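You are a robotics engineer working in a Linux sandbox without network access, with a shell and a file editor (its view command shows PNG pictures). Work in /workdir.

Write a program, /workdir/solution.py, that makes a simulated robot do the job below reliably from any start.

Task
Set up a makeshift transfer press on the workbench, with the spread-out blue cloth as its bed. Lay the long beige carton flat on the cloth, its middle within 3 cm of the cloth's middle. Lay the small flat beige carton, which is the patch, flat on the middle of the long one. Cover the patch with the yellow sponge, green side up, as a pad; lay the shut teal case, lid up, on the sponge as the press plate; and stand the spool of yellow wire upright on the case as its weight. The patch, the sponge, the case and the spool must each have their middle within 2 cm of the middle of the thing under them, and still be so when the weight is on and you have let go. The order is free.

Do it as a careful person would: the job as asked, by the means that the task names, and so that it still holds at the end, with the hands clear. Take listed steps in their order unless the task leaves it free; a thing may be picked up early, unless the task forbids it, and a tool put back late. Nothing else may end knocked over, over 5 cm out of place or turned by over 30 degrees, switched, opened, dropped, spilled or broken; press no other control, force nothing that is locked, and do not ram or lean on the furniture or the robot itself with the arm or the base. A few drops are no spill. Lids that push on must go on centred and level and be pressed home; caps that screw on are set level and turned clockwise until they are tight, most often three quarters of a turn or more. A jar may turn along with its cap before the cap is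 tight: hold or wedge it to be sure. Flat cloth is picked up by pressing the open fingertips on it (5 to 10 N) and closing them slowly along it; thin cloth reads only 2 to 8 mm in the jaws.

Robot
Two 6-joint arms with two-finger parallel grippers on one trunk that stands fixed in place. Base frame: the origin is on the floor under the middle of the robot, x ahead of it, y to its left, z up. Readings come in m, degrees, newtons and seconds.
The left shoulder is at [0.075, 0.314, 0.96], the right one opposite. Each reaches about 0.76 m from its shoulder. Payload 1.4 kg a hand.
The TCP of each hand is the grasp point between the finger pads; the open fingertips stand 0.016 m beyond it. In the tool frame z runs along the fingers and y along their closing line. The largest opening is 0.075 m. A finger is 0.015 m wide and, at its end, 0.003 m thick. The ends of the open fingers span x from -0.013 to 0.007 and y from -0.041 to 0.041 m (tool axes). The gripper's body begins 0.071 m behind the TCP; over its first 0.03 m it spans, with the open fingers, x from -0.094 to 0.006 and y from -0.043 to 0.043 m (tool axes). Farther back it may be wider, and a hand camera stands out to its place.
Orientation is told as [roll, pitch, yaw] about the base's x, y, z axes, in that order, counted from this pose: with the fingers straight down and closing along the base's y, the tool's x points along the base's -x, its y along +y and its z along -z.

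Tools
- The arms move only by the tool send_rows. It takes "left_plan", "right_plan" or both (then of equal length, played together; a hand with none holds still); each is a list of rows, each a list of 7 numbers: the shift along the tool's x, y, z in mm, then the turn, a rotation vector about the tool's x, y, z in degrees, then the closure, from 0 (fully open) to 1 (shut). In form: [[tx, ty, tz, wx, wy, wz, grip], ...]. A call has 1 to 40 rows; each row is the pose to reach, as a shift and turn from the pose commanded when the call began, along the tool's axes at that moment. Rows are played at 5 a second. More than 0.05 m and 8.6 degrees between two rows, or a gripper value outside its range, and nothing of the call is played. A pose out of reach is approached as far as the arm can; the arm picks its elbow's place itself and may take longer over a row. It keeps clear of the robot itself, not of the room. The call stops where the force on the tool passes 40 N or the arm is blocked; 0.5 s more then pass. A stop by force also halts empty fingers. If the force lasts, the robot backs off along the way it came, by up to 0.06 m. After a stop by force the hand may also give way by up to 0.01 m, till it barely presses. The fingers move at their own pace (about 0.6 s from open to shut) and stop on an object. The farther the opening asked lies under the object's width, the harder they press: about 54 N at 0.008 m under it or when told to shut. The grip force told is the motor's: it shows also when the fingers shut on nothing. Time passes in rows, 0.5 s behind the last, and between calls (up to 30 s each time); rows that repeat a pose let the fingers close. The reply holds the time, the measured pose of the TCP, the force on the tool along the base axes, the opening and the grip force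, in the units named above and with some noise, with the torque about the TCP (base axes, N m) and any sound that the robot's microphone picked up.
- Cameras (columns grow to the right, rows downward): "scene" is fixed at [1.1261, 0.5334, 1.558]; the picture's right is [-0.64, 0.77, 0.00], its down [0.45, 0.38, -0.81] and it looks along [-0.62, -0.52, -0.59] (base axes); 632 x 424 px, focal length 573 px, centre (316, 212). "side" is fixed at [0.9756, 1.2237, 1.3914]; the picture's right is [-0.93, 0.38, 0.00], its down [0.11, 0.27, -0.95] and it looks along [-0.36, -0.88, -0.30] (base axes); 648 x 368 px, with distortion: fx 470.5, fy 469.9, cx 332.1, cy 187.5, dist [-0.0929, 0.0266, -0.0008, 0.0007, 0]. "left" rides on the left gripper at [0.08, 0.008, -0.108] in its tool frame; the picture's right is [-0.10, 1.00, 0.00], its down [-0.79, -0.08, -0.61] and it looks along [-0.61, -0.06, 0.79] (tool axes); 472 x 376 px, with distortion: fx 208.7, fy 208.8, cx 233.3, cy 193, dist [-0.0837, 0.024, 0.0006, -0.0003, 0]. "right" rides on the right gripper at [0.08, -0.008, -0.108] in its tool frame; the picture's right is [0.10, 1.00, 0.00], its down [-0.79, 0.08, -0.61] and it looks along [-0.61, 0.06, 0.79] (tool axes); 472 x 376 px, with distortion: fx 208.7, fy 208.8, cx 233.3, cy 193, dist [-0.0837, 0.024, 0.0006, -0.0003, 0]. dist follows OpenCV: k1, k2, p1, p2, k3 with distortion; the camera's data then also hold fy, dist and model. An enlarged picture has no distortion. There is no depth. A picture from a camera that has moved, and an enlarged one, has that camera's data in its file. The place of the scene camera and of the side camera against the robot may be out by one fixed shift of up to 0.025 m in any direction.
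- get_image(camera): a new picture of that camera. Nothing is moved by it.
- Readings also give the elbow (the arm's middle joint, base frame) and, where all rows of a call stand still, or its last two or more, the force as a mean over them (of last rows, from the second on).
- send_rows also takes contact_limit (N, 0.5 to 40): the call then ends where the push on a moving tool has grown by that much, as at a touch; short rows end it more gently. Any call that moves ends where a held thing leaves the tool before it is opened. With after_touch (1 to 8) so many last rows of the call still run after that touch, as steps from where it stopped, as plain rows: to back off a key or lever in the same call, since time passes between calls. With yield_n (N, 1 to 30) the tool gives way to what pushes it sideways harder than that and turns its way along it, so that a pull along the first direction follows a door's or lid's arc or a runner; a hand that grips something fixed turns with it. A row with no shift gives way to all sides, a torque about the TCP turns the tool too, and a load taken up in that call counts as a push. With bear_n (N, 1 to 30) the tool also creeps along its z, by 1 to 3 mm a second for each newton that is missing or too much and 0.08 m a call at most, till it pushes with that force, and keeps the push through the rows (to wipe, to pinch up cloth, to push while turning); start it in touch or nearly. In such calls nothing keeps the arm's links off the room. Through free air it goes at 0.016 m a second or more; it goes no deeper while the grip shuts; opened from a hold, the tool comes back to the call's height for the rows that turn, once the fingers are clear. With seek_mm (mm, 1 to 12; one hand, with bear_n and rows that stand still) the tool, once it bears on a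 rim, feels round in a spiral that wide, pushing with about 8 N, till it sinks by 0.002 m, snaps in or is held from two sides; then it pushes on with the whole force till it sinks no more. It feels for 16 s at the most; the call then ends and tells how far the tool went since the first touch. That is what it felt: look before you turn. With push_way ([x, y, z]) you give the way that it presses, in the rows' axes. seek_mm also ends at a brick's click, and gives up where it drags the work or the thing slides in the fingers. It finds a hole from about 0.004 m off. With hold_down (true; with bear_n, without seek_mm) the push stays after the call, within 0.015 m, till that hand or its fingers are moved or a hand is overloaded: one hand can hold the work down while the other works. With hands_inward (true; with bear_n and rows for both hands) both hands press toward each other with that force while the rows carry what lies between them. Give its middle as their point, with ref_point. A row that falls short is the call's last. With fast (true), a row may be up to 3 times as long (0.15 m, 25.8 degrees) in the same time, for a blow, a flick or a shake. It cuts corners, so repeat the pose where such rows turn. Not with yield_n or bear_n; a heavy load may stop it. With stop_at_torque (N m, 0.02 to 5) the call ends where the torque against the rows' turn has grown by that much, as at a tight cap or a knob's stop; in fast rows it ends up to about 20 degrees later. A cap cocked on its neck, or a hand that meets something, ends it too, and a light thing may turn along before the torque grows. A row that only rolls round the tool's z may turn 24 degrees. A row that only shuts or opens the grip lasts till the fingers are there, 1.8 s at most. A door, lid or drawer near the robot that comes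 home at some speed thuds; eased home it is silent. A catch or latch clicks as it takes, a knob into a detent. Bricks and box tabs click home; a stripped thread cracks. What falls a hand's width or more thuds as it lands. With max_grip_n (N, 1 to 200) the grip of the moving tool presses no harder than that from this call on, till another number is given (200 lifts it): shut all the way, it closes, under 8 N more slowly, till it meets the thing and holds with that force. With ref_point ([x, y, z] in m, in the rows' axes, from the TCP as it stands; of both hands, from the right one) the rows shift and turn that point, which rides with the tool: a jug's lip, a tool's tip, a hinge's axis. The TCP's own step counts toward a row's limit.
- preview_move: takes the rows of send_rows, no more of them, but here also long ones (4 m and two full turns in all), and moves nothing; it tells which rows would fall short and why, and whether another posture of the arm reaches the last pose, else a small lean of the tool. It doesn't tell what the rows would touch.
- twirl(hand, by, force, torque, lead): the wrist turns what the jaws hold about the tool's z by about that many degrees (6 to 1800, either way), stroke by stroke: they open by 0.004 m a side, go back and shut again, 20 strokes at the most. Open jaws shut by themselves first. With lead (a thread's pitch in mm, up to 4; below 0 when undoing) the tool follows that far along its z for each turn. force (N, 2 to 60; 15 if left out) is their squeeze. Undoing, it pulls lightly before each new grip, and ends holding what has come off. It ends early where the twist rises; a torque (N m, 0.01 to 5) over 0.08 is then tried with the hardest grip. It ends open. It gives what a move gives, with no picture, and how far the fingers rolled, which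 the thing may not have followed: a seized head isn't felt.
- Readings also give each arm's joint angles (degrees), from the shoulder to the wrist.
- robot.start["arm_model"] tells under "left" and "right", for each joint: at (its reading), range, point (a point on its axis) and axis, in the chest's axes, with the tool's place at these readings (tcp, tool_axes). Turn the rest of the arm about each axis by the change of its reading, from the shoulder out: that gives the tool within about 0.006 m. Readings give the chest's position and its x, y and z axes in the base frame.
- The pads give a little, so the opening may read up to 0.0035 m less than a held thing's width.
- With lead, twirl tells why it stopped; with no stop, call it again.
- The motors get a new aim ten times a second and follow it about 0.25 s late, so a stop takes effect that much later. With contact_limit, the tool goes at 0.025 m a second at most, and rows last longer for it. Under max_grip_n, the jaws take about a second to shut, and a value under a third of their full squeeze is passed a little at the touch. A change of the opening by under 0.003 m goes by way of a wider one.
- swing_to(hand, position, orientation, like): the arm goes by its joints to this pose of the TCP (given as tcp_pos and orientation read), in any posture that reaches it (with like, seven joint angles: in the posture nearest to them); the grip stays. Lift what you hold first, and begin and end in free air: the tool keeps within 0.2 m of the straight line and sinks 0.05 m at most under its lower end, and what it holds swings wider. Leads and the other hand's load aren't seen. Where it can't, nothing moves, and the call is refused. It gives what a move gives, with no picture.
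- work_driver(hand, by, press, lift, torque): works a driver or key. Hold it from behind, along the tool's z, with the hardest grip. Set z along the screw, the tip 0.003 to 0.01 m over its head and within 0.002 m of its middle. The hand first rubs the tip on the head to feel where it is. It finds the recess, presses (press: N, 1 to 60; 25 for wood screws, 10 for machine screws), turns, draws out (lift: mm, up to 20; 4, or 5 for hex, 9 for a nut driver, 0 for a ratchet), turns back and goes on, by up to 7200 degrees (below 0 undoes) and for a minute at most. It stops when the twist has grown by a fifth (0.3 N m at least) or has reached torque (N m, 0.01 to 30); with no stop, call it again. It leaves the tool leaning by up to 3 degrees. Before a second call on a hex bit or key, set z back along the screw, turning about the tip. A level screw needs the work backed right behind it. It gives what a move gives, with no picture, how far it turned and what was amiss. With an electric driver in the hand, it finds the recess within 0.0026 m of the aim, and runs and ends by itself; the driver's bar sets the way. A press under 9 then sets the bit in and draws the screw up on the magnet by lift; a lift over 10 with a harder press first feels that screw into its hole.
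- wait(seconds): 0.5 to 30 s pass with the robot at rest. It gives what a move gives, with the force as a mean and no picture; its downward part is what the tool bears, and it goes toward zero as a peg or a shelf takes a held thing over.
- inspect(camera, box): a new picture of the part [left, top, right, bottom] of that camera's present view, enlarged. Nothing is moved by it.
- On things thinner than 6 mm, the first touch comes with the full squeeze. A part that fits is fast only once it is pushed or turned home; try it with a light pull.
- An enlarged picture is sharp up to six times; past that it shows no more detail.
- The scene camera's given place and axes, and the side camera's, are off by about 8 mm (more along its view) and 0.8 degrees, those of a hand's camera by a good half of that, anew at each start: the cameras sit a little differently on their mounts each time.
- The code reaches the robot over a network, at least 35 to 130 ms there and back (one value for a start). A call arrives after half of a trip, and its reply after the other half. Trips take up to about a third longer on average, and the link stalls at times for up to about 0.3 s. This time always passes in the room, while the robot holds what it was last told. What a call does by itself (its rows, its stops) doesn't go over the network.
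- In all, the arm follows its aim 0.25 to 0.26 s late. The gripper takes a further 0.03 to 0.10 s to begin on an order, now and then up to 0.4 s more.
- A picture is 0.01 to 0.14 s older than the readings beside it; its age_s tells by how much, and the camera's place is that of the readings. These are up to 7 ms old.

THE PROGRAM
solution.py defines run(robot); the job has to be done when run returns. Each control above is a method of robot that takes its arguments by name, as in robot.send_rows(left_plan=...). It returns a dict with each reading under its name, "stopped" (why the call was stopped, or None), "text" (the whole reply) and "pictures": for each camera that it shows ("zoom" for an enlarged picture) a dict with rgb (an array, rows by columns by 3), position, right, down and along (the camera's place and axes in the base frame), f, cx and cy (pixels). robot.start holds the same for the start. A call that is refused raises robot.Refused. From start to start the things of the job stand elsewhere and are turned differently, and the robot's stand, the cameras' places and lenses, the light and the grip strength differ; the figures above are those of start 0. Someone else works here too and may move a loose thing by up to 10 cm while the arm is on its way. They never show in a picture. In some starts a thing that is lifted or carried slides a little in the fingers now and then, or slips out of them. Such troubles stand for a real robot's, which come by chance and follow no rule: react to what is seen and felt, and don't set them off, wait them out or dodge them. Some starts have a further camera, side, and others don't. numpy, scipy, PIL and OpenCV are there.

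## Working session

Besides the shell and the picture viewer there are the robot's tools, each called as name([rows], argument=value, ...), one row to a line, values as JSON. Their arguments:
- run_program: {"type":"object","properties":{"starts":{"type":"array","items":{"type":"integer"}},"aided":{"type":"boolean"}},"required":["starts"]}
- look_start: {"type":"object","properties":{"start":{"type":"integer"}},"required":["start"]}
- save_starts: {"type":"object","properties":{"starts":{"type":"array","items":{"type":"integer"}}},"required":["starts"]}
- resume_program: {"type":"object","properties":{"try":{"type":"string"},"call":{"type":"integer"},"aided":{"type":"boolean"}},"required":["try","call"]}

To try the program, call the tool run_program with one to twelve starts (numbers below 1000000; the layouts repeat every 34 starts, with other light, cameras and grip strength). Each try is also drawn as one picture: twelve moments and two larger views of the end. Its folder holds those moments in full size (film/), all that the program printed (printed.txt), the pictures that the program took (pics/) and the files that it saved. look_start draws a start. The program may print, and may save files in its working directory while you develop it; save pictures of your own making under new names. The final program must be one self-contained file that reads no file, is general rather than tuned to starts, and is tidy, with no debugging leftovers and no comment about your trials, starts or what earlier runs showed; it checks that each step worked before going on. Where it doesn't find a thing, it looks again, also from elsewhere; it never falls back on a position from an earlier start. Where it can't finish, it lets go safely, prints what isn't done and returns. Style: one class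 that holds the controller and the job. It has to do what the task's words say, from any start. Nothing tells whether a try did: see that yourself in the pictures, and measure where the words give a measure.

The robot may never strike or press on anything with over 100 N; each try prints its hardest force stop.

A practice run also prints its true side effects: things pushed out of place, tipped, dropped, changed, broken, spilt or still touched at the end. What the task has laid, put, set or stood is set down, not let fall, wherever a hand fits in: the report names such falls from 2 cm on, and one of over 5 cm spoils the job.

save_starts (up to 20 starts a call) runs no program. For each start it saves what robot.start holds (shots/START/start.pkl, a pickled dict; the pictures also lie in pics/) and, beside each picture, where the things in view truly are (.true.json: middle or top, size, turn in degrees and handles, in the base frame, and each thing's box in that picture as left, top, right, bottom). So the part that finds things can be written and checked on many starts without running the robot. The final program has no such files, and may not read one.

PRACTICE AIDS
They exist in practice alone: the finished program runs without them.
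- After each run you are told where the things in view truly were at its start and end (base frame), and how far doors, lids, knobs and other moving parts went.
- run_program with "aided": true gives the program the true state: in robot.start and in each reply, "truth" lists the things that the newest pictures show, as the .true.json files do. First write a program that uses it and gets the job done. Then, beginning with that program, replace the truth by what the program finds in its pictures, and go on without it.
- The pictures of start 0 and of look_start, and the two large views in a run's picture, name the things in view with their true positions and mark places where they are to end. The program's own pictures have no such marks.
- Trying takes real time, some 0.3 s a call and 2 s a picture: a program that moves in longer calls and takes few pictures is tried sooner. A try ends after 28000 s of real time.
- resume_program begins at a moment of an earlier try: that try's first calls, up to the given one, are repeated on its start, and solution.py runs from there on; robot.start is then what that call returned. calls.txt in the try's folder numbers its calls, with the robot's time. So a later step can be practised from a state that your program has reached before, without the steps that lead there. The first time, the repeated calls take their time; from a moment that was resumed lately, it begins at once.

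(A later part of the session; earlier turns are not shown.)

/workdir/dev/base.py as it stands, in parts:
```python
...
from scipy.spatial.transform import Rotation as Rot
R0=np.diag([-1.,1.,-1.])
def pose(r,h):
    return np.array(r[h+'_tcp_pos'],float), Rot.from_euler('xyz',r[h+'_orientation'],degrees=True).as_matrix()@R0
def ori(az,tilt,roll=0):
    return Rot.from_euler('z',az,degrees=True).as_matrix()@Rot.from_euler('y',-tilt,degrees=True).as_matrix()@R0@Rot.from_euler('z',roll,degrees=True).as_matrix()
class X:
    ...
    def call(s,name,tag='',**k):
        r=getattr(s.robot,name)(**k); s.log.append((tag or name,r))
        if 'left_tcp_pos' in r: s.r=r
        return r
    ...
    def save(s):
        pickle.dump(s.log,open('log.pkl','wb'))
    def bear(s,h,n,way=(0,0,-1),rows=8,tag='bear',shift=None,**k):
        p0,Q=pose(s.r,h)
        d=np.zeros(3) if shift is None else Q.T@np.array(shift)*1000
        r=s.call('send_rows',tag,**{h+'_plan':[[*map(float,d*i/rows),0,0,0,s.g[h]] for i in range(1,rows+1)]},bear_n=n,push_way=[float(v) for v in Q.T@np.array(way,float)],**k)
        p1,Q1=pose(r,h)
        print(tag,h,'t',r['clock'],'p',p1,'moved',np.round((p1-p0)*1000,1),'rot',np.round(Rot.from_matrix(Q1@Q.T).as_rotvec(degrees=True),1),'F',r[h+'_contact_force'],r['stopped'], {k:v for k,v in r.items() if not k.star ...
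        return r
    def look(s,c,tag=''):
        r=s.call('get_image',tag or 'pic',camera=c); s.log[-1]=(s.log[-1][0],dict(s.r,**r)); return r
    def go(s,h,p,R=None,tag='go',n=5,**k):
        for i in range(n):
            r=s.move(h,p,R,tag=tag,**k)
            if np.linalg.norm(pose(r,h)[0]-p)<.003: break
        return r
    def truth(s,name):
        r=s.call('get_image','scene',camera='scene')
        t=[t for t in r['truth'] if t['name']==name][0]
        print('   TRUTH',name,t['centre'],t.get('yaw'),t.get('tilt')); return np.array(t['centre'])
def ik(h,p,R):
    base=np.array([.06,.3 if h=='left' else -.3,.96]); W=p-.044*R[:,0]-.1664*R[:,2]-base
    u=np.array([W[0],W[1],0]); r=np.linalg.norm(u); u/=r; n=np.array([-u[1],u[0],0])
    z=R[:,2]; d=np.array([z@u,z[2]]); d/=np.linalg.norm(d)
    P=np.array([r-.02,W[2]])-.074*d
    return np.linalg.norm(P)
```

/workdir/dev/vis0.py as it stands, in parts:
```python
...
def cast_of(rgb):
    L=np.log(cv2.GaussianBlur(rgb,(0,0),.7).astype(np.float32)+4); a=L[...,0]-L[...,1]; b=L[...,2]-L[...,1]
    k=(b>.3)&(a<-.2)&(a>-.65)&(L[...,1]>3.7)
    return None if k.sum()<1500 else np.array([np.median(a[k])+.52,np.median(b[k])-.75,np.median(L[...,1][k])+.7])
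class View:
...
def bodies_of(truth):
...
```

run_program(starts=[12,25], aided=true)

```text
start 12: the program ran to its end; ended at 80 s after 95 calls; force stops 0; side effects: none; picture: runs/006_start12/film.png
truly, at the start (base frame, m): test leads carton middle [0.671, 0.139, 0.908], turned 90.0 degrees; microfibre cloth middle [0.474, -0.069, 0.903], its own corners [[0.654, -0.224, 0.903], [0.627, 0.099, 0.904], [0.305, 0.079, 0.903], [0.331, -0.243, 0.905]], 100% lying open; bits carton middle [0.532, 0.129, 0.906], turned 163.0 degrees; sponge middle [0.381, -0.353, 0.916]; teal bit case middle [0.438, 0.155, 0.908], turned 90.0 degrees; small yellow wire spool middle [0.69, -0.316, 0.92], turned -95.0 degrees; bit case lid middle [0.438, 0.155, 0.921], turned 90.0 degrees; right steel bench drawer middle [0.721, 0.016, 0.778], slid to 0.0 (shut 0.0, open 0.415)
truly, at the end (base frame, m): test leads carton middle [0.671, 0.139, 0.908], turned 90.0 degrees; microfibre cloth middle [0.474, -0.069, 0.903], its own corners [[0.654, -0.224, 0.903], [0.627, 0.099, 0.904], [0.305, 0.079, 0.903], [0.331, -0.243, 0.905]], 100% lying open; bits carton middle [0.532, 0.129, 0.906], turned 163.0 degrees; sponge middle [0.381, -0.353, 0.916]; teal bit case middle [0.438, 0.155, 0.908], turned 90.0 degrees; small yellow wire spool middle [0.69, -0.316, 0.92], turned -95.0 degrees; bit case lid middle [0.438, 0.155, 0.921], turned 90.0 degrees
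truly, parts that move: right steel bench drawer slides from 0 (shut) to 415 (open) mm: 0 at the start, 0 to 0 on the way, 0 at the end
F [0.9, -2.1, 3.1] q [39.2, 34.4, 0.0, 52.2, 48.4, 90.1, 0.3] None
go left t 59.6 p [ 0.4898 -0.0478  0.9779] err [  2.4  -1.7 -12.1] rot [0.9 1.  0.2] F [4.3, -4.1, 2.4] q [39.0, 33.8, 0.0, 69.3, 33.3, 90.2, 0.0] None
go left t 60.3 p [ 0.4874 -0.0451  0.9892] err [-0.   1.  -0.8] rot [0.1 0.  0.1] F [3.3, -3.8, 0.0] q [38.9, 31.7, 0.0, 70.7, 32.7, 90.1, 0.0] None
go left t 61.4 p [ 0.488  -0.0463  0.9632] err [ 0.6 -0.2  3.2] rot [-0.3 -0.5  0.1] F [2.4, -2.6, 2.9] q [39.0, 31.6, 0.0, 77.2, 25.6, 90.1, 0.0] None
go left t 62.3 p [ 0.4862 -0.0459  0.9612] err [-1.2  0.2  1.2] rot [-0.1 -0.1 -0.1] F [-5.7, 5.4, -3.0] q [39.1, 31.7, 0.0, 77.3, 25.9, 90.0, 0.0] None
go left t 63.8 p [ 0.4881 -0.0455  1.0554] err [0.7 0.6 5.4] rot [-0.4 -0.6  0.1] F [-7.8, 5.9, -3.6] q [38.9, 34.2, 0.0, 51.8, 48.2, 90.0, -0.1] None
go left t 64.5 p [ 0.4876 -0.0465  1.0545] err [ 0.2 -0.4  4.5] rot [-0.3 -0.5 -0. ] F [3.2, -3.9, 3.2] q [39.0, 34.3, 0.0, 51.9, 48.1, 90.1, -0.1] None
go left t 65.3 p [ 0.4871 -0.0452  1.0481] err [-0.3  0.9 -1.9] rot [ 0.3  0.3 -0. ] F [1.0, 0.4, 2.4] q [39.0, 34.7, 0.0, 52.3, 48.4, 90.0, -0.1] None
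go left t 66.9 p [ 0.5867 -0.056   1.014 ] err [-3.9  1.9 -6. ] rot [ 0.5  0.9 -0.2] F [-5.4, 2.4, -0.1] q [34.0, 50.2, 0.0, 39.4, 36.4, 89.8, -0.1] None
go left t 67.7 p [ 0.5916 -0.0589  1.019 ] err [ 1. -1. -1.] rot [-0.2 -0.1 -0.1] F [-9.7, 7.0, -4.3] q [34.0, 51.4, 0.0, 36.8, 36.6, 89.8, 0.1] None
go left t 68.7 p [ 0.5913 -0.059   0.9852] err [ 0.7 -1.1  5.2] rot [-0.5 -0.7 -0. ] F [-3.2, 1.3, 0.5] q [34.0, 55.7, 0.0, 33.7, 39.7, 90.0, 0.0] None
go left t 69.6 p [ 0.5911 -0.058   0.9778] err [ 0.5 -0.1 -2.2] rot [ 0.1  0.3 -0.2] F [-6.9, 4.2, -2.1] q [33.9, 56.9, 0.0, 32.4, 41.0, 89.8, -0.1] None
go left t 72.2 p [ 0.3608 -0.0435  0.994 ] err [ 5.6 -3.9 -6. ] rot [0.3 0.5 0.5] F [3.6, -3.2, 1.5] q [51.8, 22.4, 0.0, 77.2, 50.9, 91.4, -27.0] None
go left t 73.0 p [ 0.3553 -0.0386  1.0005] err [0.1 1.  0.5] rot [-0.1  0.3  0.3] F [4.4, -3.3, 0.7] q [52.0, 20.4, 0.0, 78.7, 51.1, 91.4, -27.0] None
go left t 75.7 p [ 0.3512 -0.0388  0.998 ] err [-4.   0.8 -2. ] rot [ 1.  -0.2 -0.7] F [-1.0, -0.9, -0.4] q [46.4, 20.2, 0.0, 79.3, 51.1, 89.1, 26.7] None
go left t 76.5 p [ 0.3541 -0.0382  0.9987] err [-1.1  1.4 -1.3] rot [0.3 0.2 0.1] F [-2.6, 0.2, -2.9] q [45.9, 20.2, 0.0, 79.3, 50.9, 88.6, 27.4] None
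go left t 79.9 p [0.3502 0.3014 1.0558] err [ 0.2  1.4 -4.2] rot [-0.9 -0.   0.2] F [0.9, -2.3, -1.8] q [-0.8, -12.0, 0.0, 100.2, 61.8, 89.0, -0.1] None

start 25: the program ran to its end; ended at 82 s after 98 calls; force stops 0; side effects: none; picture: runs/006_start25/film.png
truly, at the start (base frame, m): test leads carton middle [0.656, 0.169, 0.908], turned 90.0 degrees; microfibre cloth middle [0.474, -0.069, 0.903], its own corners [[0.654, -0.224, 0.903], [0.627, 0.099, 0.904], [0.305, 0.079, 0.903], [0.331, -0.243, 0.905]], 100% lying open; bits carton middle [0.489, 0.167, 0.906], turned -11.0 degrees; sponge middle [0.462, -0.352, 0.916]; teal bit case middle [0.399, 0.155, 0.908], turned 90.0 degrees; small yellow wire spool middle [0.633, -0.36, 0.92], turned -45.0 degrees; bit case lid middle [0.399, 0.155, 0.921], turned 90.0 degrees
truly, at the end (base frame, m): test leads carton middle [0.656, 0.169, 0.908], turned 90.0 degrees; microfibre cloth middle [0.474, -0.069, 0.903], its own corners [[0.654, -0.224, 0.903], [0.627, 0.099, 0.904], [0.305, 0.079, 0.903], [0.331, -0.243, 0.905]], 100% lying open; bits carton middle [0.489, 0.167, 0.906], turned -11.0 degrees; sponge middle [0.462, -0.352, 0.916]; teal bit case middle [0.399, 0.155, 0.908], turned 90.0 degrees; small yellow wire spool middle [0.633, -0.36, 0.92], turned -45.0 degrees; bit case lid middle [0.399, 0.155, 0.921], turned 90.0 degrees
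truly, parts that move: right steel bench drawer slides from 0 (shut) to 415 (open) mm: 0 at the start, 0 to 0 on the way, 0 at the end
 -3.0] q [39.1, 34.4, 0.0, 52.3, 48.2, 90.1, 0.2] None
go left t 61.5 p [ 0.4886 -0.0472  0.9789] err [  1.2  -1.1 -11.1] rot [0.7 1.  0.1] F [6.1, -5.7, 2.1] q [39.0, 33.2, 0.0, 70.1, 32.8, 90.1, 0.2] None
go left t 62.2 p [ 0.488  -0.0466  0.989 ] err [ 0.6 -0.5 -1. ] rot [-0.2 -0.1  0.2] F [4.4, -4.5, 2.3] q [39.0, 31.8, 0.0, 70.8, 32.2, 90.1, 0.2] None
go left t 63.2 p [ 0.4866 -0.045   0.9642] err [-0.8  1.1  4.2] rot [-0.2 -0.1 -0.2] F [5.5, -5.2, 1.5] q [38.9, 31.4, 0.0, 77.1, 26.3, 89.7, -0.1] None
go left t 64.0 p [ 0.4868 -0.0454  0.9638] err [-0.6  0.7  3.8] rot [-0.2 -0.2 -0.1] F [0.6, -1.4, 2.2] q [39.0, 31.5, 0.0, 77.1, 26.1, 89.9, -0.1] None
go left t 64.9 p [ 0.4873 -0.0457  0.9635] err [-0.1  0.4  3.5] rot [-0.3 -0.3 -0. ] F [-7.9, 6.4, -2.8] q [39.0, 31.6, 0.0, 77.0, 26.0, 90.0, 0.0] None
go left t 66.3 p [ 0.4865 -0.0463  1.05  ] err [-0.9 -0.2  0. ] rot [-0.3 -0.5 -0. ] F [-6.5, 6.8, -5.0] q [39.1, 33.7, 0.0, 54.0, 46.8, 90.1, 0.0] None
go left t 68.0 p [ 0.5896 -0.0603  1.0226] err [-1.  -2.4  2.6] rot [ 0.3  0.4 -0.1] F [5.7, -3.7, 4.5] q [34.3, 53.1, 0.0, 32.3, 40.0, 90.2, 0.0] None
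go left t 68.7 p [ 0.5911 -0.0585  1.0075] err [  0.5  -0.6 -12.5] rot [0.7 0.8 0.2] F [0.0, -1.0, -0.8] q [34.1, 52.0, 0.0, 37.4, 36.7, 90.2, 0.0] None
go left t 69.5 p [ 0.5924 -0.0564  1.0108] err [ 1.8  1.5 -9.2] rot [0.5 0.8 0.1] F [1.9, -1.8, -2.4] q [33.8, 52.0, 0.0, 37.0, 37.0, 89.9, 0.0] None
go left t 70.5 p [ 0.5921 -0.0576  1.004 ] err [ 1.5  0.3 24. ] rot [-1.5 -2.3  0.2] F [-7.7, 5.1, -3.6] q [33.9, 54.3, 0.0, 33.2, 39.8, 90.0, 0.0] None
go left t 71.4 p [ 0.5905 -0.0561  0.9751] err [-0.1  1.8 -4.9] rot [0.2 0.2 0.1] F [-11.3, 7.6, -2.9] q [33.9, 55.8, 0.0, 35.1, 39.4, 90.1, -0.1] None
go left t 72.3 p [ 0.5911 -0.0574  0.9775] err [ 0.5  0.5 -2.5] rot [ 0.   0.4 -0.1] F [-10.1, 5.9, -2.8] q [33.8, 56.8, 0.0, 32.7, 40.8, 89.6, -0.1] None
go left t 75.0 p [ 0.357  -0.0427  0.9942] err [ 1.8 -3.1 -5.8] rot [-0.   0.5  0.2] F [3.9, -5.3, 3.3] q [52.1, 21.5, 0.0, 78.5, 50.4, 91.3, -27.0] None
go left t 75.7 p [ 0.3553 -0.0391  0.9996] err [ 0.1  0.5 -0.4] rot [ 0.1 -0.1  0. ] F [2.3, -0.2, -0.5] q [52.1, 20.3, 0.0, 79.1, 50.7, 91.6, -27.3] None
go left t 78.5 p [ 0.3527 -0.0384  1.0009] err [-2.5  1.2  0.9] rot [ 0.8 -0.1 -0.9] F [4.2, -5.6, 2.7] q [46.1, 20.4, 0.0, 78.4, 51.8, 88.6, 26.4] None
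go left t 82.0 p [0.349  0.3009 1.0571] err [-1.   0.9 -2.9] rot [-0.5 -0.   0.8] F [0.7, -1.1, -2.5] q [-0.4, -12.2, 0.0, 100.0, 62.1, 89.8, 0.6] None
```

```bash
cd /workdir; cat > dev/pnp1.py <<'E'
import sys,pickle; from vis0 import *; from base import pose
np.set_printoptions(precision=1,suppress=True)
log=pickle.load(open(sys.argv[1]+'/log.pkl','rb')); B=bodies_of(log[0][1]['truth'])
sc=[r for t,r in log if 'scene' in r['pictures']][1]['pictures']['scene']; cast={'scene':cast_of(sc['rgb'])}
v=View(sc,cast['scene']); D=[]
x,e,n,sd=pnp(v,B,v.o.copy(),draw=D); print('scene',np.degrees(x[:3]),x[3:]*1000,e,n)
cs=max(cv2.findContours((v.map('cloth')>.5).astype(np.uint8),cv2.RETR_EXTERNAL,cv2.CHAIN_APPROX_NONE)[0],key=len)[:,0].astype(float)
from scipy.ndimage import gaussian_filter1d
cs=gaussian_filter1d(cs,1.5,axis=0,mode='wrap')[::4]; cs+=.5*(cs-cs.mean(0))/np.linalg.norm(cs-cs.mean(0),axis=1)[:,None]
d=np.c_[(cs-v.c)/v.f,np.ones(len(cs))]@v.A; C=v.o+d*((.903-v.o[2])/d[:,2])[:,None]
for t,r in log:
    if 'zoom' in r['pictures']:
        z=View(r['pictures']['zoom'],cast['scene']); x2,e,n,_=pnp(z,B,z.o.copy(),x0=x,draw=D); print('zoom',z.f/v.f,np.degrees(x2[:3]),x2[3:]*1000,e)
B2=B+[('cloth',C)]
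for t,r in log[1:]:
    for h in('left','right'):
        if h in r['pictures']:
            p=r['pictures'][h]; cast.setdefault(h,cast_of(p['rgb'])); v=View(p,cast[h]); P,R=pose(r,h)
            x,e,n,sd=pnp(v,B2,P,draw=D); q=r[h+'_joint angles']; az=np.radians(q[0]*(1 if h=='right' else -1))
            Z=Rot.from_euler('z',-az).as_matrix()
            print(h,f'{t:16s}','rot(rad,tan,z)',Z@np.degrees(x[:3]),'shift',Z@x[3:]*1000,f'e {e:.2f} n {n:.0f} sd',sd[3:]*1000, 'Fz',r[h+'_contact_force'][2])
cv2.imwrite('/workdir/dev/v.png',cv2.resize(np.vstack([np.hstack(D[1:4]),np.hstack(D[4:6]+[D[0]])]),None,fx=.5,fy=.5,interpolation=cv2.INTER_AREA)[...,::-1])
H=[D[6+i] for i in (1,4,9,12,16,19,24,27)]
cv2.imwrite('/workdir/dev/v2.png',cv2.resize(np.vstack([np.hstack(H[:4]),np.hstack(H[4:])]),None,fx=.5,fy=.5,interpolation=cv2.INTER_AREA)[...,::-1])
E
cd dev; python3 pnp1.py ../runs/006_start25;  python3 pnp1.py ../runs/006_start12
```

```text
scene [-0.6  1.7  1.1] [ 14.6  -1.6 -12.4] 0.8099168819654731 227.10894507097612
right 0.35 1.05 0 0    rot(rad,tan,z) [-1.9  4.1  0.1] shift [ -6.9 -10.9  -1.2] e 0.98 n 185 sd [1.2 1.1 0.7] Fz -2.0
right 0.35 0.97 0 0    rot(rad,tan,z) [-1.3  4.   0.9] shift [ -8.8 -13.6   0.8] e 0.82 n 98 sd [1.1 1.2 1. ] Fz -2.2
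right 0.45 1.05 25 0   rot(rad,tan,z) [  2.3 -10.6   3.2] shift [-36.7 -42.1 -43. ] e 1.15 n 51 sd [3.5 2.1 2.4] Fz -5.3
right 0.45 0.98 25 0   rot(rad,tan,z) [-0.  -1.2  2.6] shift [-11.6 -30.5 -21.8] e 1.00 n 62 sd [2.  1.9 1.8] Fz -1.7
right 0.45 0.945 25 0  rot(rad,tan,z) [-1.8  1.3  3.1] shift [-32.3 -10.5 -11.6] e 0.69 n 86 sd [2.9 2.2 1.2] Fz 2.1
right 0.45 0.98 25 0   rot(rad,tan,z) [-0.  -0.9  2.5] shift [-11.9 -29.4 -20.9] e 1.10 n 66 sd [2.1 1.9 1.7] Fz -2.7
right 0.45 1.05 25 0   rot(rad,tan,z) [  2.8 -10.2   2.8] shift [-37.3 -42.1 -39.7] e 1.22 n 42 sd [4.1 2.3 2.5] Fz -0.6
right 0.55 1.05 45 0   rot(rad,tan,z) [ 6.5 -3.1  9.8] shift [-53.9 -74.1   4.5] e 5.14 n 28 sd [18.8 20.7 13.6] Fz -5.4
right 0.55 0.99 45 0   rot(rad,tan,z) [ 2.1 -4.6  7.5] shift [-34.6   3.4 -28.7] e 1.27 n 22 sd [15.4 22.1  5.8] Fz 0.2
right 0.55 0.96 45 0   rot(rad,tan,z) [-0.3 -0.2  9.6] shift [-85.9 -51.2  -7.5] e 1.04 n 53 sd [18.8 10.1  4. ] Fz 1.1
right 0.55 1.05 45 0   rot(rad,tan,z) [18.3 -2.6 17.7] shift [ -14.9 -191.5  -54.2] e 1.64 n 29 sd [14.6 16.3 11.6] Fz -1.0
right 0.64 1.02 55 0   rot(rad,tan,z) [-1.1 -1.8 -5.4] shift [ 22.2 -21.3   6.9] e 0.78 n 5 sd [22.8 25.6 22. ] Fz 0.6
right 0.64 0.98 50 0   rot(rad,tan,z) [ -5.9 -22.1   6.9] shift [-32.   16.1 -23.1] e 1.26 n 27 sd [20.6 25.9  2.5] Fz 3.7
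right 0.45 1.0 30 30   rot(rad,tan,z) [ 8.8 -7.8  1.1] shift [-55.3 -51.4 -31.1] e 1.34 n 30 sd [3.4 2.7 2.3] Fz -2.1
right 0.45 1.0 30 -30  rot(rad,tan,z) [ 3.2 -6.1 -4.2] shift [-53.3 -41.8 -19.2] e 1.26 n 45 sd [3.  5.2 3.1] Fz 3.2
left 0.35 1.05 0 0    rot(rad,tan,z) [-0.1 -1.2  1. ] shift [-4.  -8.2 -1.9] e 0.63 n 215 sd [1.2 0.9 2. ] Fz -1.7
left 0.35 0.97 0 0    rot(rad,tan,z) [-0.2 -1.   0.8] shift [-3.7 -7.1 -3.4] e 0.60 n 111 sd [1.2 0.9 1.5] Fz -2.5
left 0.45 1.05 25 0   rot(rad,tan,z) [ 0.2 -1.2  1.4] shift [ -2.6 -15.   -3.5] e 0.69 n 146 sd [1.7 1.7 2.1] Fz -2.1
left 0.45 0.98 25 0   rot(rad,tan,z) [-0.1 -1.4  1. ] shift [ -3.6 -12.1  -5.4] e 0.73 n 117 sd [0.9 1.  1.6] Fz 3.2
left 0.45 0.945 25 0  rot(rad,tan,z) [-0.3 -1.4  0.7] shift [ -4.1 -11.4  -5.7] e 0.65 n 105 sd [0.8 0.7 1.3] Fz 1.2
left 0.45 0.98 25 0   rot(rad,tan,z) [-0.3 -1.3  0.8] shift [ -3.  -11.   -4.6] e 0.74 n 114 sd [1.3 1.1 1.8] Fz -1.7
left 0.45 1.05 25 0   rot(rad,tan,z) [ 0.3 -1.3  1.5] shift [ -3.2 -14.9  -4. ] e 0.68 n 145 sd [1.5 1.7 2.1] Fz 1.8
left 0.55 1.05 45 0   rot(rad,tan,z) [-1.5 -0.9 -0.5] shift [-2.3  1.4 -1.5] e 0.56 n 156 sd [5.1 2.6 2.4] Fz -3.0
left 0.55 0.99 45 0   rot(rad,tan,z) [-1.5 -1.  -0.8] shift [-3.8  3.1 -3. ] e 0.51 n 164 sd [5.3 3.  1.8] Fz 2.3
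left 0.55 0.96 45 0   rot(rad,tan,z) [-1.5 -1.1 -0.7] shift [-5.6  4.3 -2.4] e 0.43 n 167 sd [5.8 3.2 1.5] Fz -2.8
left 0.55 1.05 45 0   rot(rad,tan,z) [-1.6 -1.  -0.4] shift [-2.1  3.7 -1.8] e 0.57 n 157 sd [5.1 2.6 2.4] Fz -5.0
left 0.64 1.02 55 0   rot(rad,tan,z) [ 1.  -0.1  2.1] shift [-35.6  -0.1  13. ] e 0.46 n 84 sd [11.5  7.4  5.9] Fz -2.4
left 0.64 0.98 50 0   rot(rad,tan,z) [-0.3 -0.8  0.9] shift [-5.9 -3.  -1.6] e 0.40 n 86 sd [6.3 3.8 2.3] Fz -2.8
left 0.45 1.0 30 30   rot(rad,tan,z) [-1.1 -1.4  0.9] shift [-10.5  -2.4  -1.3] e 0.48 n 150 sd [1.4 3.8 3.1] Fz -0.5
left 0.45 1.0 30 -30  rot(rad,tan,z) [-0.4 -1.9  0.6] shift [ -2.7 -11.5  -6.7] e 0.74 n 159 sd [1.5 1.7 1.7] Fz 2.7
scene [0.1 0.9 0. ] [14.7  2.9  0.7] 0.8585975419536348 207.02034283232535
right 0.35 1.05 0 0    rot(rad,tan,z) [ 0. -2.  2.] shift [-6.  -1.4  1. ] e 0.84 n 180 sd [1.  1.2 1.5] Fz 2.1
right 0.35 0.97 0 0    rot(rad,tan,z) [ 0.3 -2.5  2. ] shift [-5.7 -1.7 -0.8] e 0.62 n 76 sd [1.  1.5 2. ] Fz 3.4
right 0.45 1.05 25 0   rot(rad,tan,z) [-0.4 -1.3  2.5] shift [-3.7 -3.7  1.8] e 0.76 n 191 sd [2.9 2.8 1.1] Fz 4.7
right 0.45 0.98 25 0   rot(rad,tan,z) [-0.4 -2.3  2.7] shift [-5.8 -3.7 -0.5] e 0.69 n 157 sd [2.1 2.1 0.9] Fz -1.1
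right 0.45 0.945 25 0  rot(rad,tan,z) [ 0.2 -1.   4. ] shift [ -2.  -10.2   1.7] e 0.66 n 130 sd [2.9 3.1 1. ] Fz 1.7
right 0.45 0.98 25 0   rot(rad,tan,z) [-0.4 -2.1  2.7] shift [-5.8 -3.3 -0.1] e 0.68 n 153 sd [2.1 2.1 0.9] Fz -0.7
right 0.45 1.05 25 0   rot(rad,tan,z) [-0.4 -2.2  2.6] shift [-6.8 -4.   0.5] e 0.78 n 181 sd [3.1 3.  1.2] Fz -6.5
right 0.55 1.05 45 0   rot(rad,tan,z) [-0.5 -1.1  2.9] shift [-6.4 -7.8  2.7] e 0.57 n 116 sd [4.8 4.9 2.8] Fz 1.4
right 0.55 0.99 45 0   rot(rad,tan,z) [-1.1  0.4  1.8] shift [-7.  -4.4  4.6] e 0.71 n 116 sd [5.4 5.1 2.4] Fz 0.3
right 0.55 0.96 45 0   rot(rad,tan,z) [-1.3 -1.6  2.4] shift [-6.4 -4.2  0.3] e 0.68 n 113 sd [4.3 6.1 1.5] Fz 1.5
right 0.55 1.05 45 0   rot(rad,tan,z) [-0.5 -1.4  2.9] shift [-6.4 -7.7  1.6] e 0.58 n 117 sd [4.6 4.9 2.6] Fz 0.4
right 0.64 1.02 55 0   rot(rad,tan,z) [-0.3  2.3  3.2] shift [-11.8 -27.5   8.7] e 1.00 n 31 sd [11.2 15.  14.7] Fz 3.1
right 0.64 0.98 50 0   rot(rad,tan,z) [-1.7 -0.7  1.7] shift [-7.2 -5.4  1.7] e 0.57 n 51 sd [9.5 9.8 8.1] Fz 0.5
right 0.45 1.0 30 30   rot(rad,tan,z) [-0.4 -2.   2.8] shift [-8.6 -4.2 -0.6] e 0.84 n 169 sd [1.2 2.1 1. ] Fz -0.5
right 0.45 1.0 30 -30  rot(rad,tan,z) [-0.8 -1.   2. ] shift [-5.8 -5.   5.3] e 0.81 n 144 sd [2.6 3.  1.3] Fz 2.9
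left 0.35 1.05 0 0    rot(rad,tan,z) [ 0.3 -2.2  0. ] shift [  2.5 -12.8   3. ] e 0.85 n 200 sd [1.4 0.9 1.9] Fz 1.5
left 0.35 0.97 0 0    rot(rad,tan,z) [-0.2 -1.6  0. ] shift [  4.8 -15.8   2.5] e 0.78 n 111 sd [1.2 1.5 2.5] Fz 1.6
left 0.45 1.05 25 0   rot(rad,tan,z) [-0.4 -2.4 -1.1] shift [ 5.3 -6.9  1. ] e 0.78 n 171 sd [1.6 1.8 1.4] Fz 0.5
left 0.45 0.98 25 0   rot(rad,tan,z) [-0.2 -2.1 -0.5] shift [-4.1 -6.   4.3] e 0.65 n 134 sd [0.8 1.7 1.6] Fz 3.1
left 0.45 0.945 25 0  rot(rad,tan,z) [ 0.2 -2.  -0.4] shift [  3.3 -12.9   2.1] e 0.68 n 111 sd [1.3 0.8 1.6] Fz 1.2
left 0.45 0.98 25 0   rot(rad,tan,z) [-0.1 -2.2 -0.6] shift [-4.1 -6.1  4.4] e 0.64 n 129 sd [1.3 1.8 1.6] Fz -1.6
left 0.45 1.05 25 0   rot(rad,tan,z) [-0.3 -2.5 -1.1] shift [ 4.8 -7.2  1.5] e 0.77 n 172 sd [1.6 1.8 1.4] Fz 1.7
left 0.55 1.05 45 0   rot(rad,tan,z) [-0.5 -2.1 -1.4] shift [ 5.4 -3.7  4.1] e 0.66 n 110 sd [4.2 2.8 2.1] Fz 3.1
left 0.55 0.99 45 0   rot(rad,tan,z) [-0.4 -2.  -1.6] shift [ 5.1 -2.1  3.5] e 0.63 n 112 sd [4.5 3.2 1.6] Fz 0.0
left 0.55 0.96 45 0   rot(rad,tan,z) [-0.3 -2.2 -1.7] shift [3.9 0.1 4.2] e 0.51 n 122 sd [4.8 3.6 1.3] Fz -3.0
left 0.55 1.05 45 0   rot(rad,tan,z) [-0.5 -2.1 -1.3] shift [ 5.3 -3.3  4. ] e 0.65 n 111 sd [4.3 2.8 2.2] Fz 2.4
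left 0.64 1.02 55 0   rot(rad,tan,z) [ 0.7 -0.6 -0.9] shift [-26.6   2.4  21.5] e 0.62 n 67 sd [13.3 11.1  8.2] Fz -4.3
left 0.64 0.98 50 0   rot(rad,tan,z) [ 0.5 -1.3 -0.6] shift [-42.9   8.2  19.9] e 0.67 n 84 sd [11.6  9.7  4.9] Fz -2.1
left 0.45 1.0 30 30   rot(rad,tan,z) [-0.3 -2.1 -0.5] shift [-2.9 -9.6  4.8] e 0.69 n 138 sd [1.1 3.5 2.5] Fz 0.7
left 0.45 1.0 30 -30  rot(rad,tan,z) [ 0.5 -2.3 -0.9] shift [  5.2 -10.9   2.9] e 0.85 n 164 sd [1.1 1.8 1.4] Fz -2.9Traceback (most recent call last):
  File "/workdir/dev/pnp1.py", line 22, in <module>
    cv2.imwrite('/workdir/dev/v.png',cv2.resize(np.vstack([np.hstack(D[1:4]),np.hstack(D[4:6]+[D[0]])]),None,fx=.5,fy=.5,interpolation=cv2.INTER_AREA)[...,::-1])
                                                                             ~~~~~~~~~^^^^^^^^^^^^^^^
    return _nx.concatenate(arrs, 1, dtype=dtype, casting=casting)
           ~~~~~~~~~~~~~~~^^^^^^^^^^^^^^^^^^^^^^^^^^^^^^^^^^^^^^^
ValueError: all the input array dimensions except for the concatenation axis must match exactly, but along dimension 0, the array at index 0 has size 752 and the array at index 2 has size 848
Traceback (most recent call last):
  File "/workdir/dev/pnp1.py", line 22, in <module>
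    cv2.imwrite('/workdir/dev/v.png',cv2.resize(np.vstack([np.hstack(D[1:4]),np.hstack(D[4:6]+[D[0]])]),None,fx=.5,fy=.5,interpolation=cv2.INTER_AREA)[...,::-1])
                                                                             ~~~~~~~~~^^^^^^^^^^^^^^^
ValueError: all the input array dimensions except for the concatenation axis must match exactly, but along dimension 0, the array at index 0 has size 752 and the array at index 2 has size 848
```

View /workdir/dev/v.png

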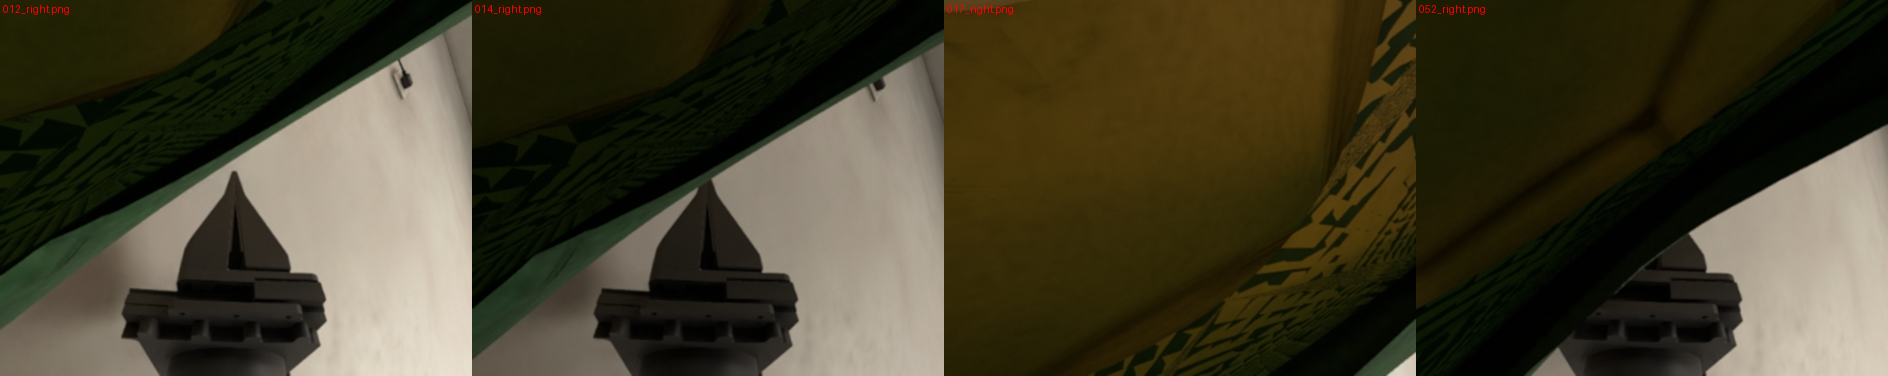

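View /workdir/dev/v2.png

```text
The path /workdir/dev/v2.png does not exist. Please provide a valid path.
```

```bash
cd /workdir/dev; sed -i '/v.png/d; s/D\[6+i\]/D[1+i]/' pnp1.py; python3 pnp1.py ../runs/006_start25 >/dev/null
```

```text
(no output)
```

View /workdir/dev/v2.png

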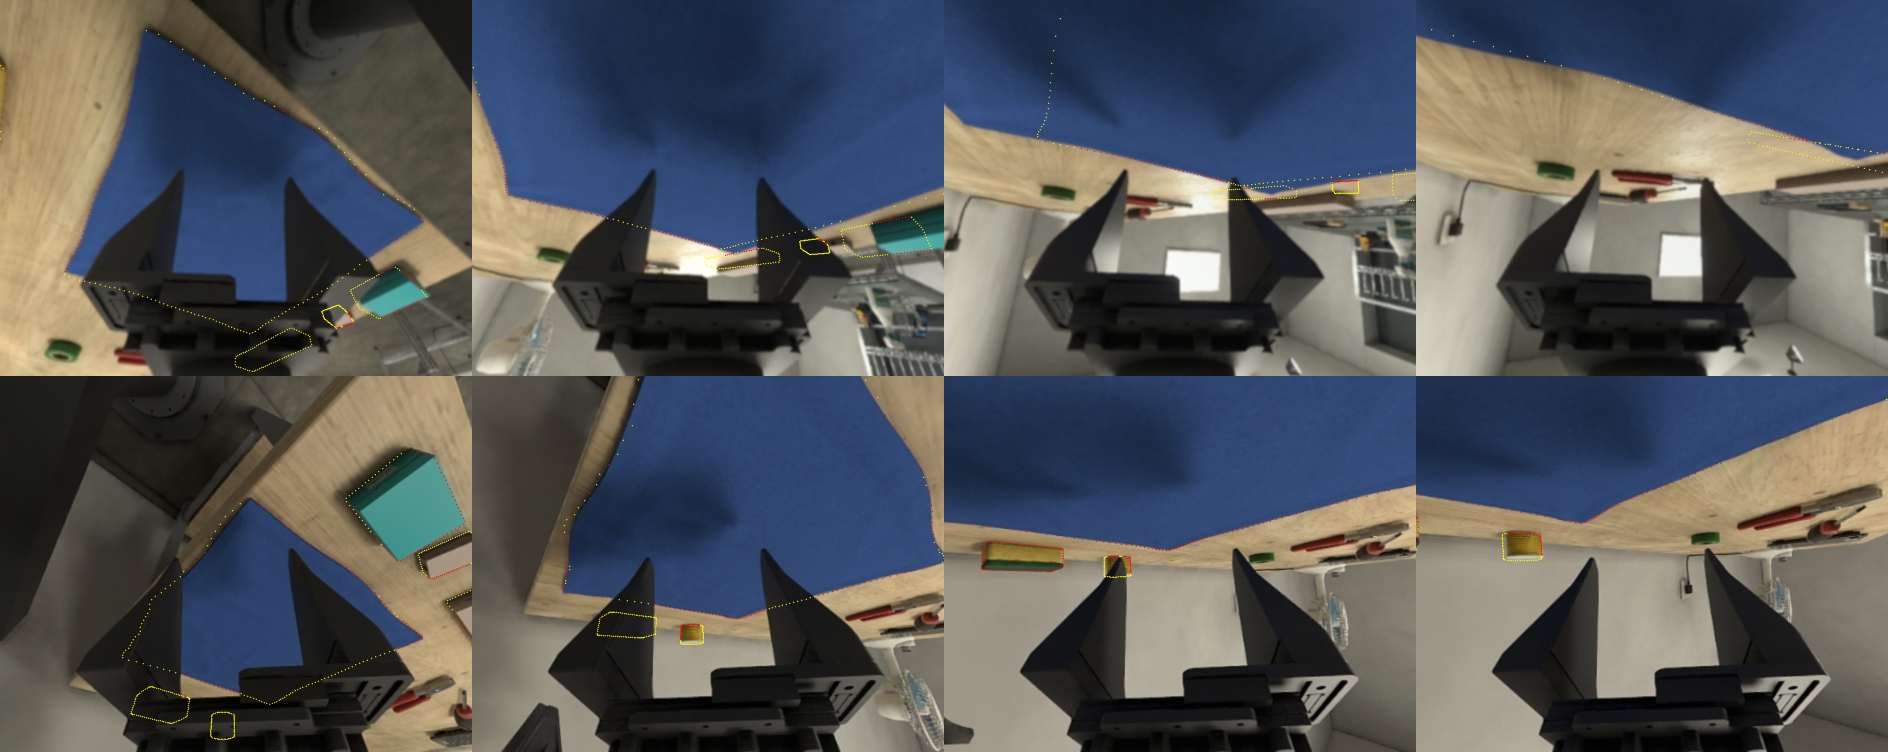

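```bash
cd /workdir; sed -i 's/^R0=np.diag/_f=open("verbose.txt","w")\ndef vprint(*a): print(*a,file=_f,flush=True)\nR0=np.diag/; s/^        print(tag,h,.t.,r\[.clock.\],.p.,p1,.err./        vprint(tag,h,"t",r["clock"],"p",p1,"err"/' dev/base.py
cat > dev/e5.py <<'E'
def run(robot):
    x=X(robot)
    try:
        sc=robot.start['pictures']['scene']
        for t in robot.start['truth']:
            if t['name'] in('sponge','small yellow wire spool','teal bit case','bits carton','test leads carton'):
                q=np.array([sc['right'],sc['down'],sc['along']])@(np.array(t['centre'])-sc['position']); u,v=sc['cx']+sc['f']*q[0]/q[2],sc['cy']+sc['f']*q[1]/q[2]
                x.call('inspect',camera='scene',box=[int(max(0,u-60)),int(max(0,v-40)),int(u+60),int(min(424,v+40))])
        c=x.truth('small yellow wire spool'); h='right'
        p,R=pose(x.r,h); x.go(h,p+[0,0,.14],ori(0,30),tag='up',n=2)
        x.g[h]=1
        u=np.array([c[0]-.06,c[1]+.3,0]); rr=np.linalg.norm(u); u/=rr; az=np.degrees(np.arctan2(u[1],u[0]))
        for k in range(2):
            R=ori(az,74,-45)
            tip=c+[0,0,.02]+u*.005
            while ik(h,tip-R@[.007,0,.016]+[0,0,.01],R)>.515: tip-=u*.001
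            print('tip offset',(tip-c)@u)
            P=tip-R@[.007,0,.016]
            x.go(h,P-u*.05+[0,0,.07],R,n=2)
            x.go(h,P+[0,0,.025],R)
            x.look('right')
            x.bear(h,1,rows=15)
            x.look('right'); x.truth('small yellow wire spool')
            x.bear(h,1,rows=15,shift=-u*.04)
            x.look('right'); x.truth('small yellow wire spool')
            x.go(h,pose(x.r,h)[0]+[0,0,.04],R,n=3)
            c=x.truth('small yellow wire spool')
        if abs(c[1]+.225)<.03:
            x.go(h,[.6,-.3,1.05],ori(0,60),n=2)
            x.go(h,[.55,-.39,1.05],ori(-60,70),n=2)
            x.bear(h,1,way=(0,-1,0),rows=25); x.bear(h,1,way=(0,-1,0),rows=15); x.look('scene')
    finally:
        x.save()
E
cat dev/base.py dev/e5.py > solution.py
```

```text
(no output)
```

run_program(starts=[4,10], aided=true)

```text
start 4: the program ran to its end; ended at 41 s after 43 calls; force stops 0; side effects: none; picture: runs/007_start4/film.png
truly, at the start (base frame, m): test leads carton middle [0.609, 0.317, 0.908], turned 135.0 degrees; microfibre cloth middle [0.526, -0.067, 0.903], its own corners [[0.762, -0.049, 0.903], [0.515, 0.16, 0.904], [0.301, -0.082, 0.903], [0.547, -0.291, 0.905]], 100% lying open; bits carton middle [0.443, 0.201, 0.906], turned -168.0 degrees; sponge middle [0.676, -0.315, 0.916]; teal bit case middle [0.349, 0.073, 0.908], turned 135.0 degrees; small yellow wire spool middle [0.806, -0.133, 0.92], turned 143.0 degrees; bit case lid middle [0.349, 0.073, 0.921], turned 135.0 degrees; right steel bench drawer middle [0.64, 0.167, 0.778], slid to 0.0 (shut 0.0, open 0.415); pliers middle [0.771, 0.295, 0.908], turned 165.0 degrees
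truly, at the end (base frame, m): test leads carton middle [0.609, 0.317, 0.908], turned 135.0 degrees; microfibre cloth middle [0.526, -0.067, 0.903], its own corners [[0.762, -0.049, 0.903], [0.515, 0.16, 0.904], [0.301, -0.082, 0.903], [0.547, -0.291, 0.905]], 100% lying open; bits carton middle [0.443, 0.201, 0.906], turned -168.0 degrees; sponge middle [0.676, -0.315, 0.916]; teal bit case middle [0.349, 0.073, 0.908], turned 135.0 degrees; small yellow wire spool middle [0.803, -0.133, 0.92], turned 143.0 degrees; bit case lid middle [0.349, 0.073, 0.921], turned 135.0 degrees; right steel bench drawer middle [0.64, 0.167, 0.778], slid to 0.0 (shut 0.0, open 0.415); pliers middle [0.771, 0.295, 0.908], turned 165.0 degrees; insulating tape middle [0.947, 0.224, 0.909], turned 135.0 degrees
truly, parts that move: right steel bench drawer slides from 0 (shut) to 415 (open) mm: 0 at the start, 0 to 0 on the way, 0 at the end
   TRUTH small yellow wire spool [0.806, -0.133, 0.92] 143.0 0
tip offset -0.0030000000000001666
bear right t 16.6 p [ 0.7903 -0.1292  0.955 ] moved [  5.2   2.9 -24.5] rot [ 0.9 -3.4  0.1] F [-3.4, -0.7, 1.1] None {}
   TRUTH small yellow wire spool [0.808, -0.132, 0.92] 143.0 0
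bear right t 20.5 p [ 0.7587 -0.1351  0.951 ] moved [-31.6  -5.9  -4. ] rot [-0.8 -6.1  1.3] F [9.0, 2.2, 4.0] None {}
   TRUTH small yellow wire spool [0.805, -0.133, 0.92] 142.0 0
   TRUTH small yellow wire spool [0.805, -0.133, 0.92] 142.0 0
tip offset -0.002000000000000143
bear right t 33.4 p [ 0.7922 -0.1304  0.9553] moved [  6.    1.1 -18.6] rot [ 0.7 -3.6  0.1] F [5.5, 2.0, 2.9] None {}
   TRUTH small yellow wire spool [0.807, -0.132, 0.92] 142.0 0
bear right t 37.3 p [ 0.7606 -0.1364  0.9515] moved [-31.6  -6.   -3.8] rot [-0.5 -5.8  1.2] F [11.6, 3.6, 4.6] None {}
   TRUTH small yellow wire spool [0.803, -0.133, 0.92] 143.0 0
   TRUTH small yellow wire spool [0.803, -0.133, 0.92] 143.0 0

start 10: the program ran to its end; ended at 41 s after 49 calls; force stops 0; side effects: none; picture: runs/007_start10/film.png
truly, at the start (base frame, m): test leads carton middle [0.825, 0.184, 0.908], turned 90.0 degrees; microfibre cloth middle [0.574, -0.069, 0.903], its own corners [[0.754, -0.224, 0.903], [0.727, 0.099, 0.904], [0.405, 0.079, 0.903], [0.431, -0.243, 0.905]], 100% lying open; bits carton middle [0.683, 0.195, 0.906], turned 78.0 degrees; sponge middle [0.515, -0.321, 0.916]; teal bit case middle [0.576, 0.155, 0.908], turned 90.0 degrees; small yellow wire spool middle [0.82, -0.225, 0.92], turned -174.0 degrees; bit case lid middle [0.576, 0.155, 0.921], turned 90.0 degrees
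truly, at the end (base frame, m): test leads carton middle [0.825, 0.184, 0.908], turned 90.0 degrees; microfibre cloth middle [0.574, -0.069, 0.903], its own corners [[0.754, -0.224, 0.903], [0.727, 0.099, 0.904], [0.405, 0.079, 0.903], [0.431, -0.243, 0.905]], 100% lying open; bits carton middle [0.683, 0.195, 0.906], turned 78.0 degrees; sponge middle [0.515, -0.321, 0.916]; teal bit case middle [0.576, 0.155, 0.908], turned 90.0 degrees; small yellow wire spool middle [0.815, -0.226, 0.92], turned -173.0 degrees; bit case lid middle [0.576, 0.155, 0.921], turned 90.0 degrees; insulating tape middle [1.106, -0.161, 0.909], turned 90.0 degrees; right steel bench drawer middle [0.821, 0.016, 0.778], slid to 0.0 (shut 0.0, open 0.415); pliers middle [1.032, 0.014, 0.908], turned 120.0 degrees
truly, parts that move: right steel bench drawer slides from 0 (shut) to 415 (open) mm: 0 at the start, 0 to 0 on the way, 0 at the end
   TRUTH small yellow wire spool [0.82, -0.225, 0.92] -174.0 0
tip offset -0.00300000000000035
bear right t 16.2 p [ 0.8058 -0.2224  0.9589] moved [  1.5   0.6 -31.1] rot [-0.1  0.6 -0.1] F [0.9, 1.1, 2.3] None {}
   TRUTH small yellow wire spool [0.82, -0.225, 0.92] -174.0 0
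bear right t 20.0 p [ 0.8046 -0.2226  0.9557] moved [-1.2 -0.2 -3.2] rot [-0.1  0.6 -0.5] F [1.3, 0.3, 1.6] None {}
   TRUTH small yellow wire spool [0.82, -0.225, 0.92] -174.0 0
   TRUTH small yellow wire spool [0.816, -0.225, 0.92] -173.0 0
tip offset 0.0009999999999998183
bear right t 30.1 p [ 0.8036 -0.2211  0.9596] moved [  2.1   2.  -15.9] rot [ 0.1 -0.5  0.1] F [6.8, 0.3, 2.6] None {'stops so far': 1}
   TRUTH small yellow wire spool [0.816, -0.225, 0.92] -173.0 0
bear right t 31.1 p [ 0.8036 -0.2211  0.9596] moved [0. 0. 0.] rot [-0.  -0.1 -0.1] F [7.1, 1.0, 2.8] None {'stops so far': 1}
   TRUTH small yellow wire spool [0.816, -0.225, 0.92] -173.0 0
   TRUTH small yellow wire spool [0.815, -0.226, 0.92] -173.0 0
bear right t 38.6 p [ 0.7938 -0.2358  0.9939] moved [  0.8 -10.5   8.8] rot [ 0.2 -0.9 -0.5] F [-0.9, 0.0, -0.7] None {'stops so far': 1}
bear right t 40.4 p [ 0.7952 -0.2477  0.9929] moved [  1.4 -11.9  -1. ] rot [0.2 0.2 0. ] F [1.3, 0.8, 0.7] None {'stops so far': 1}
```

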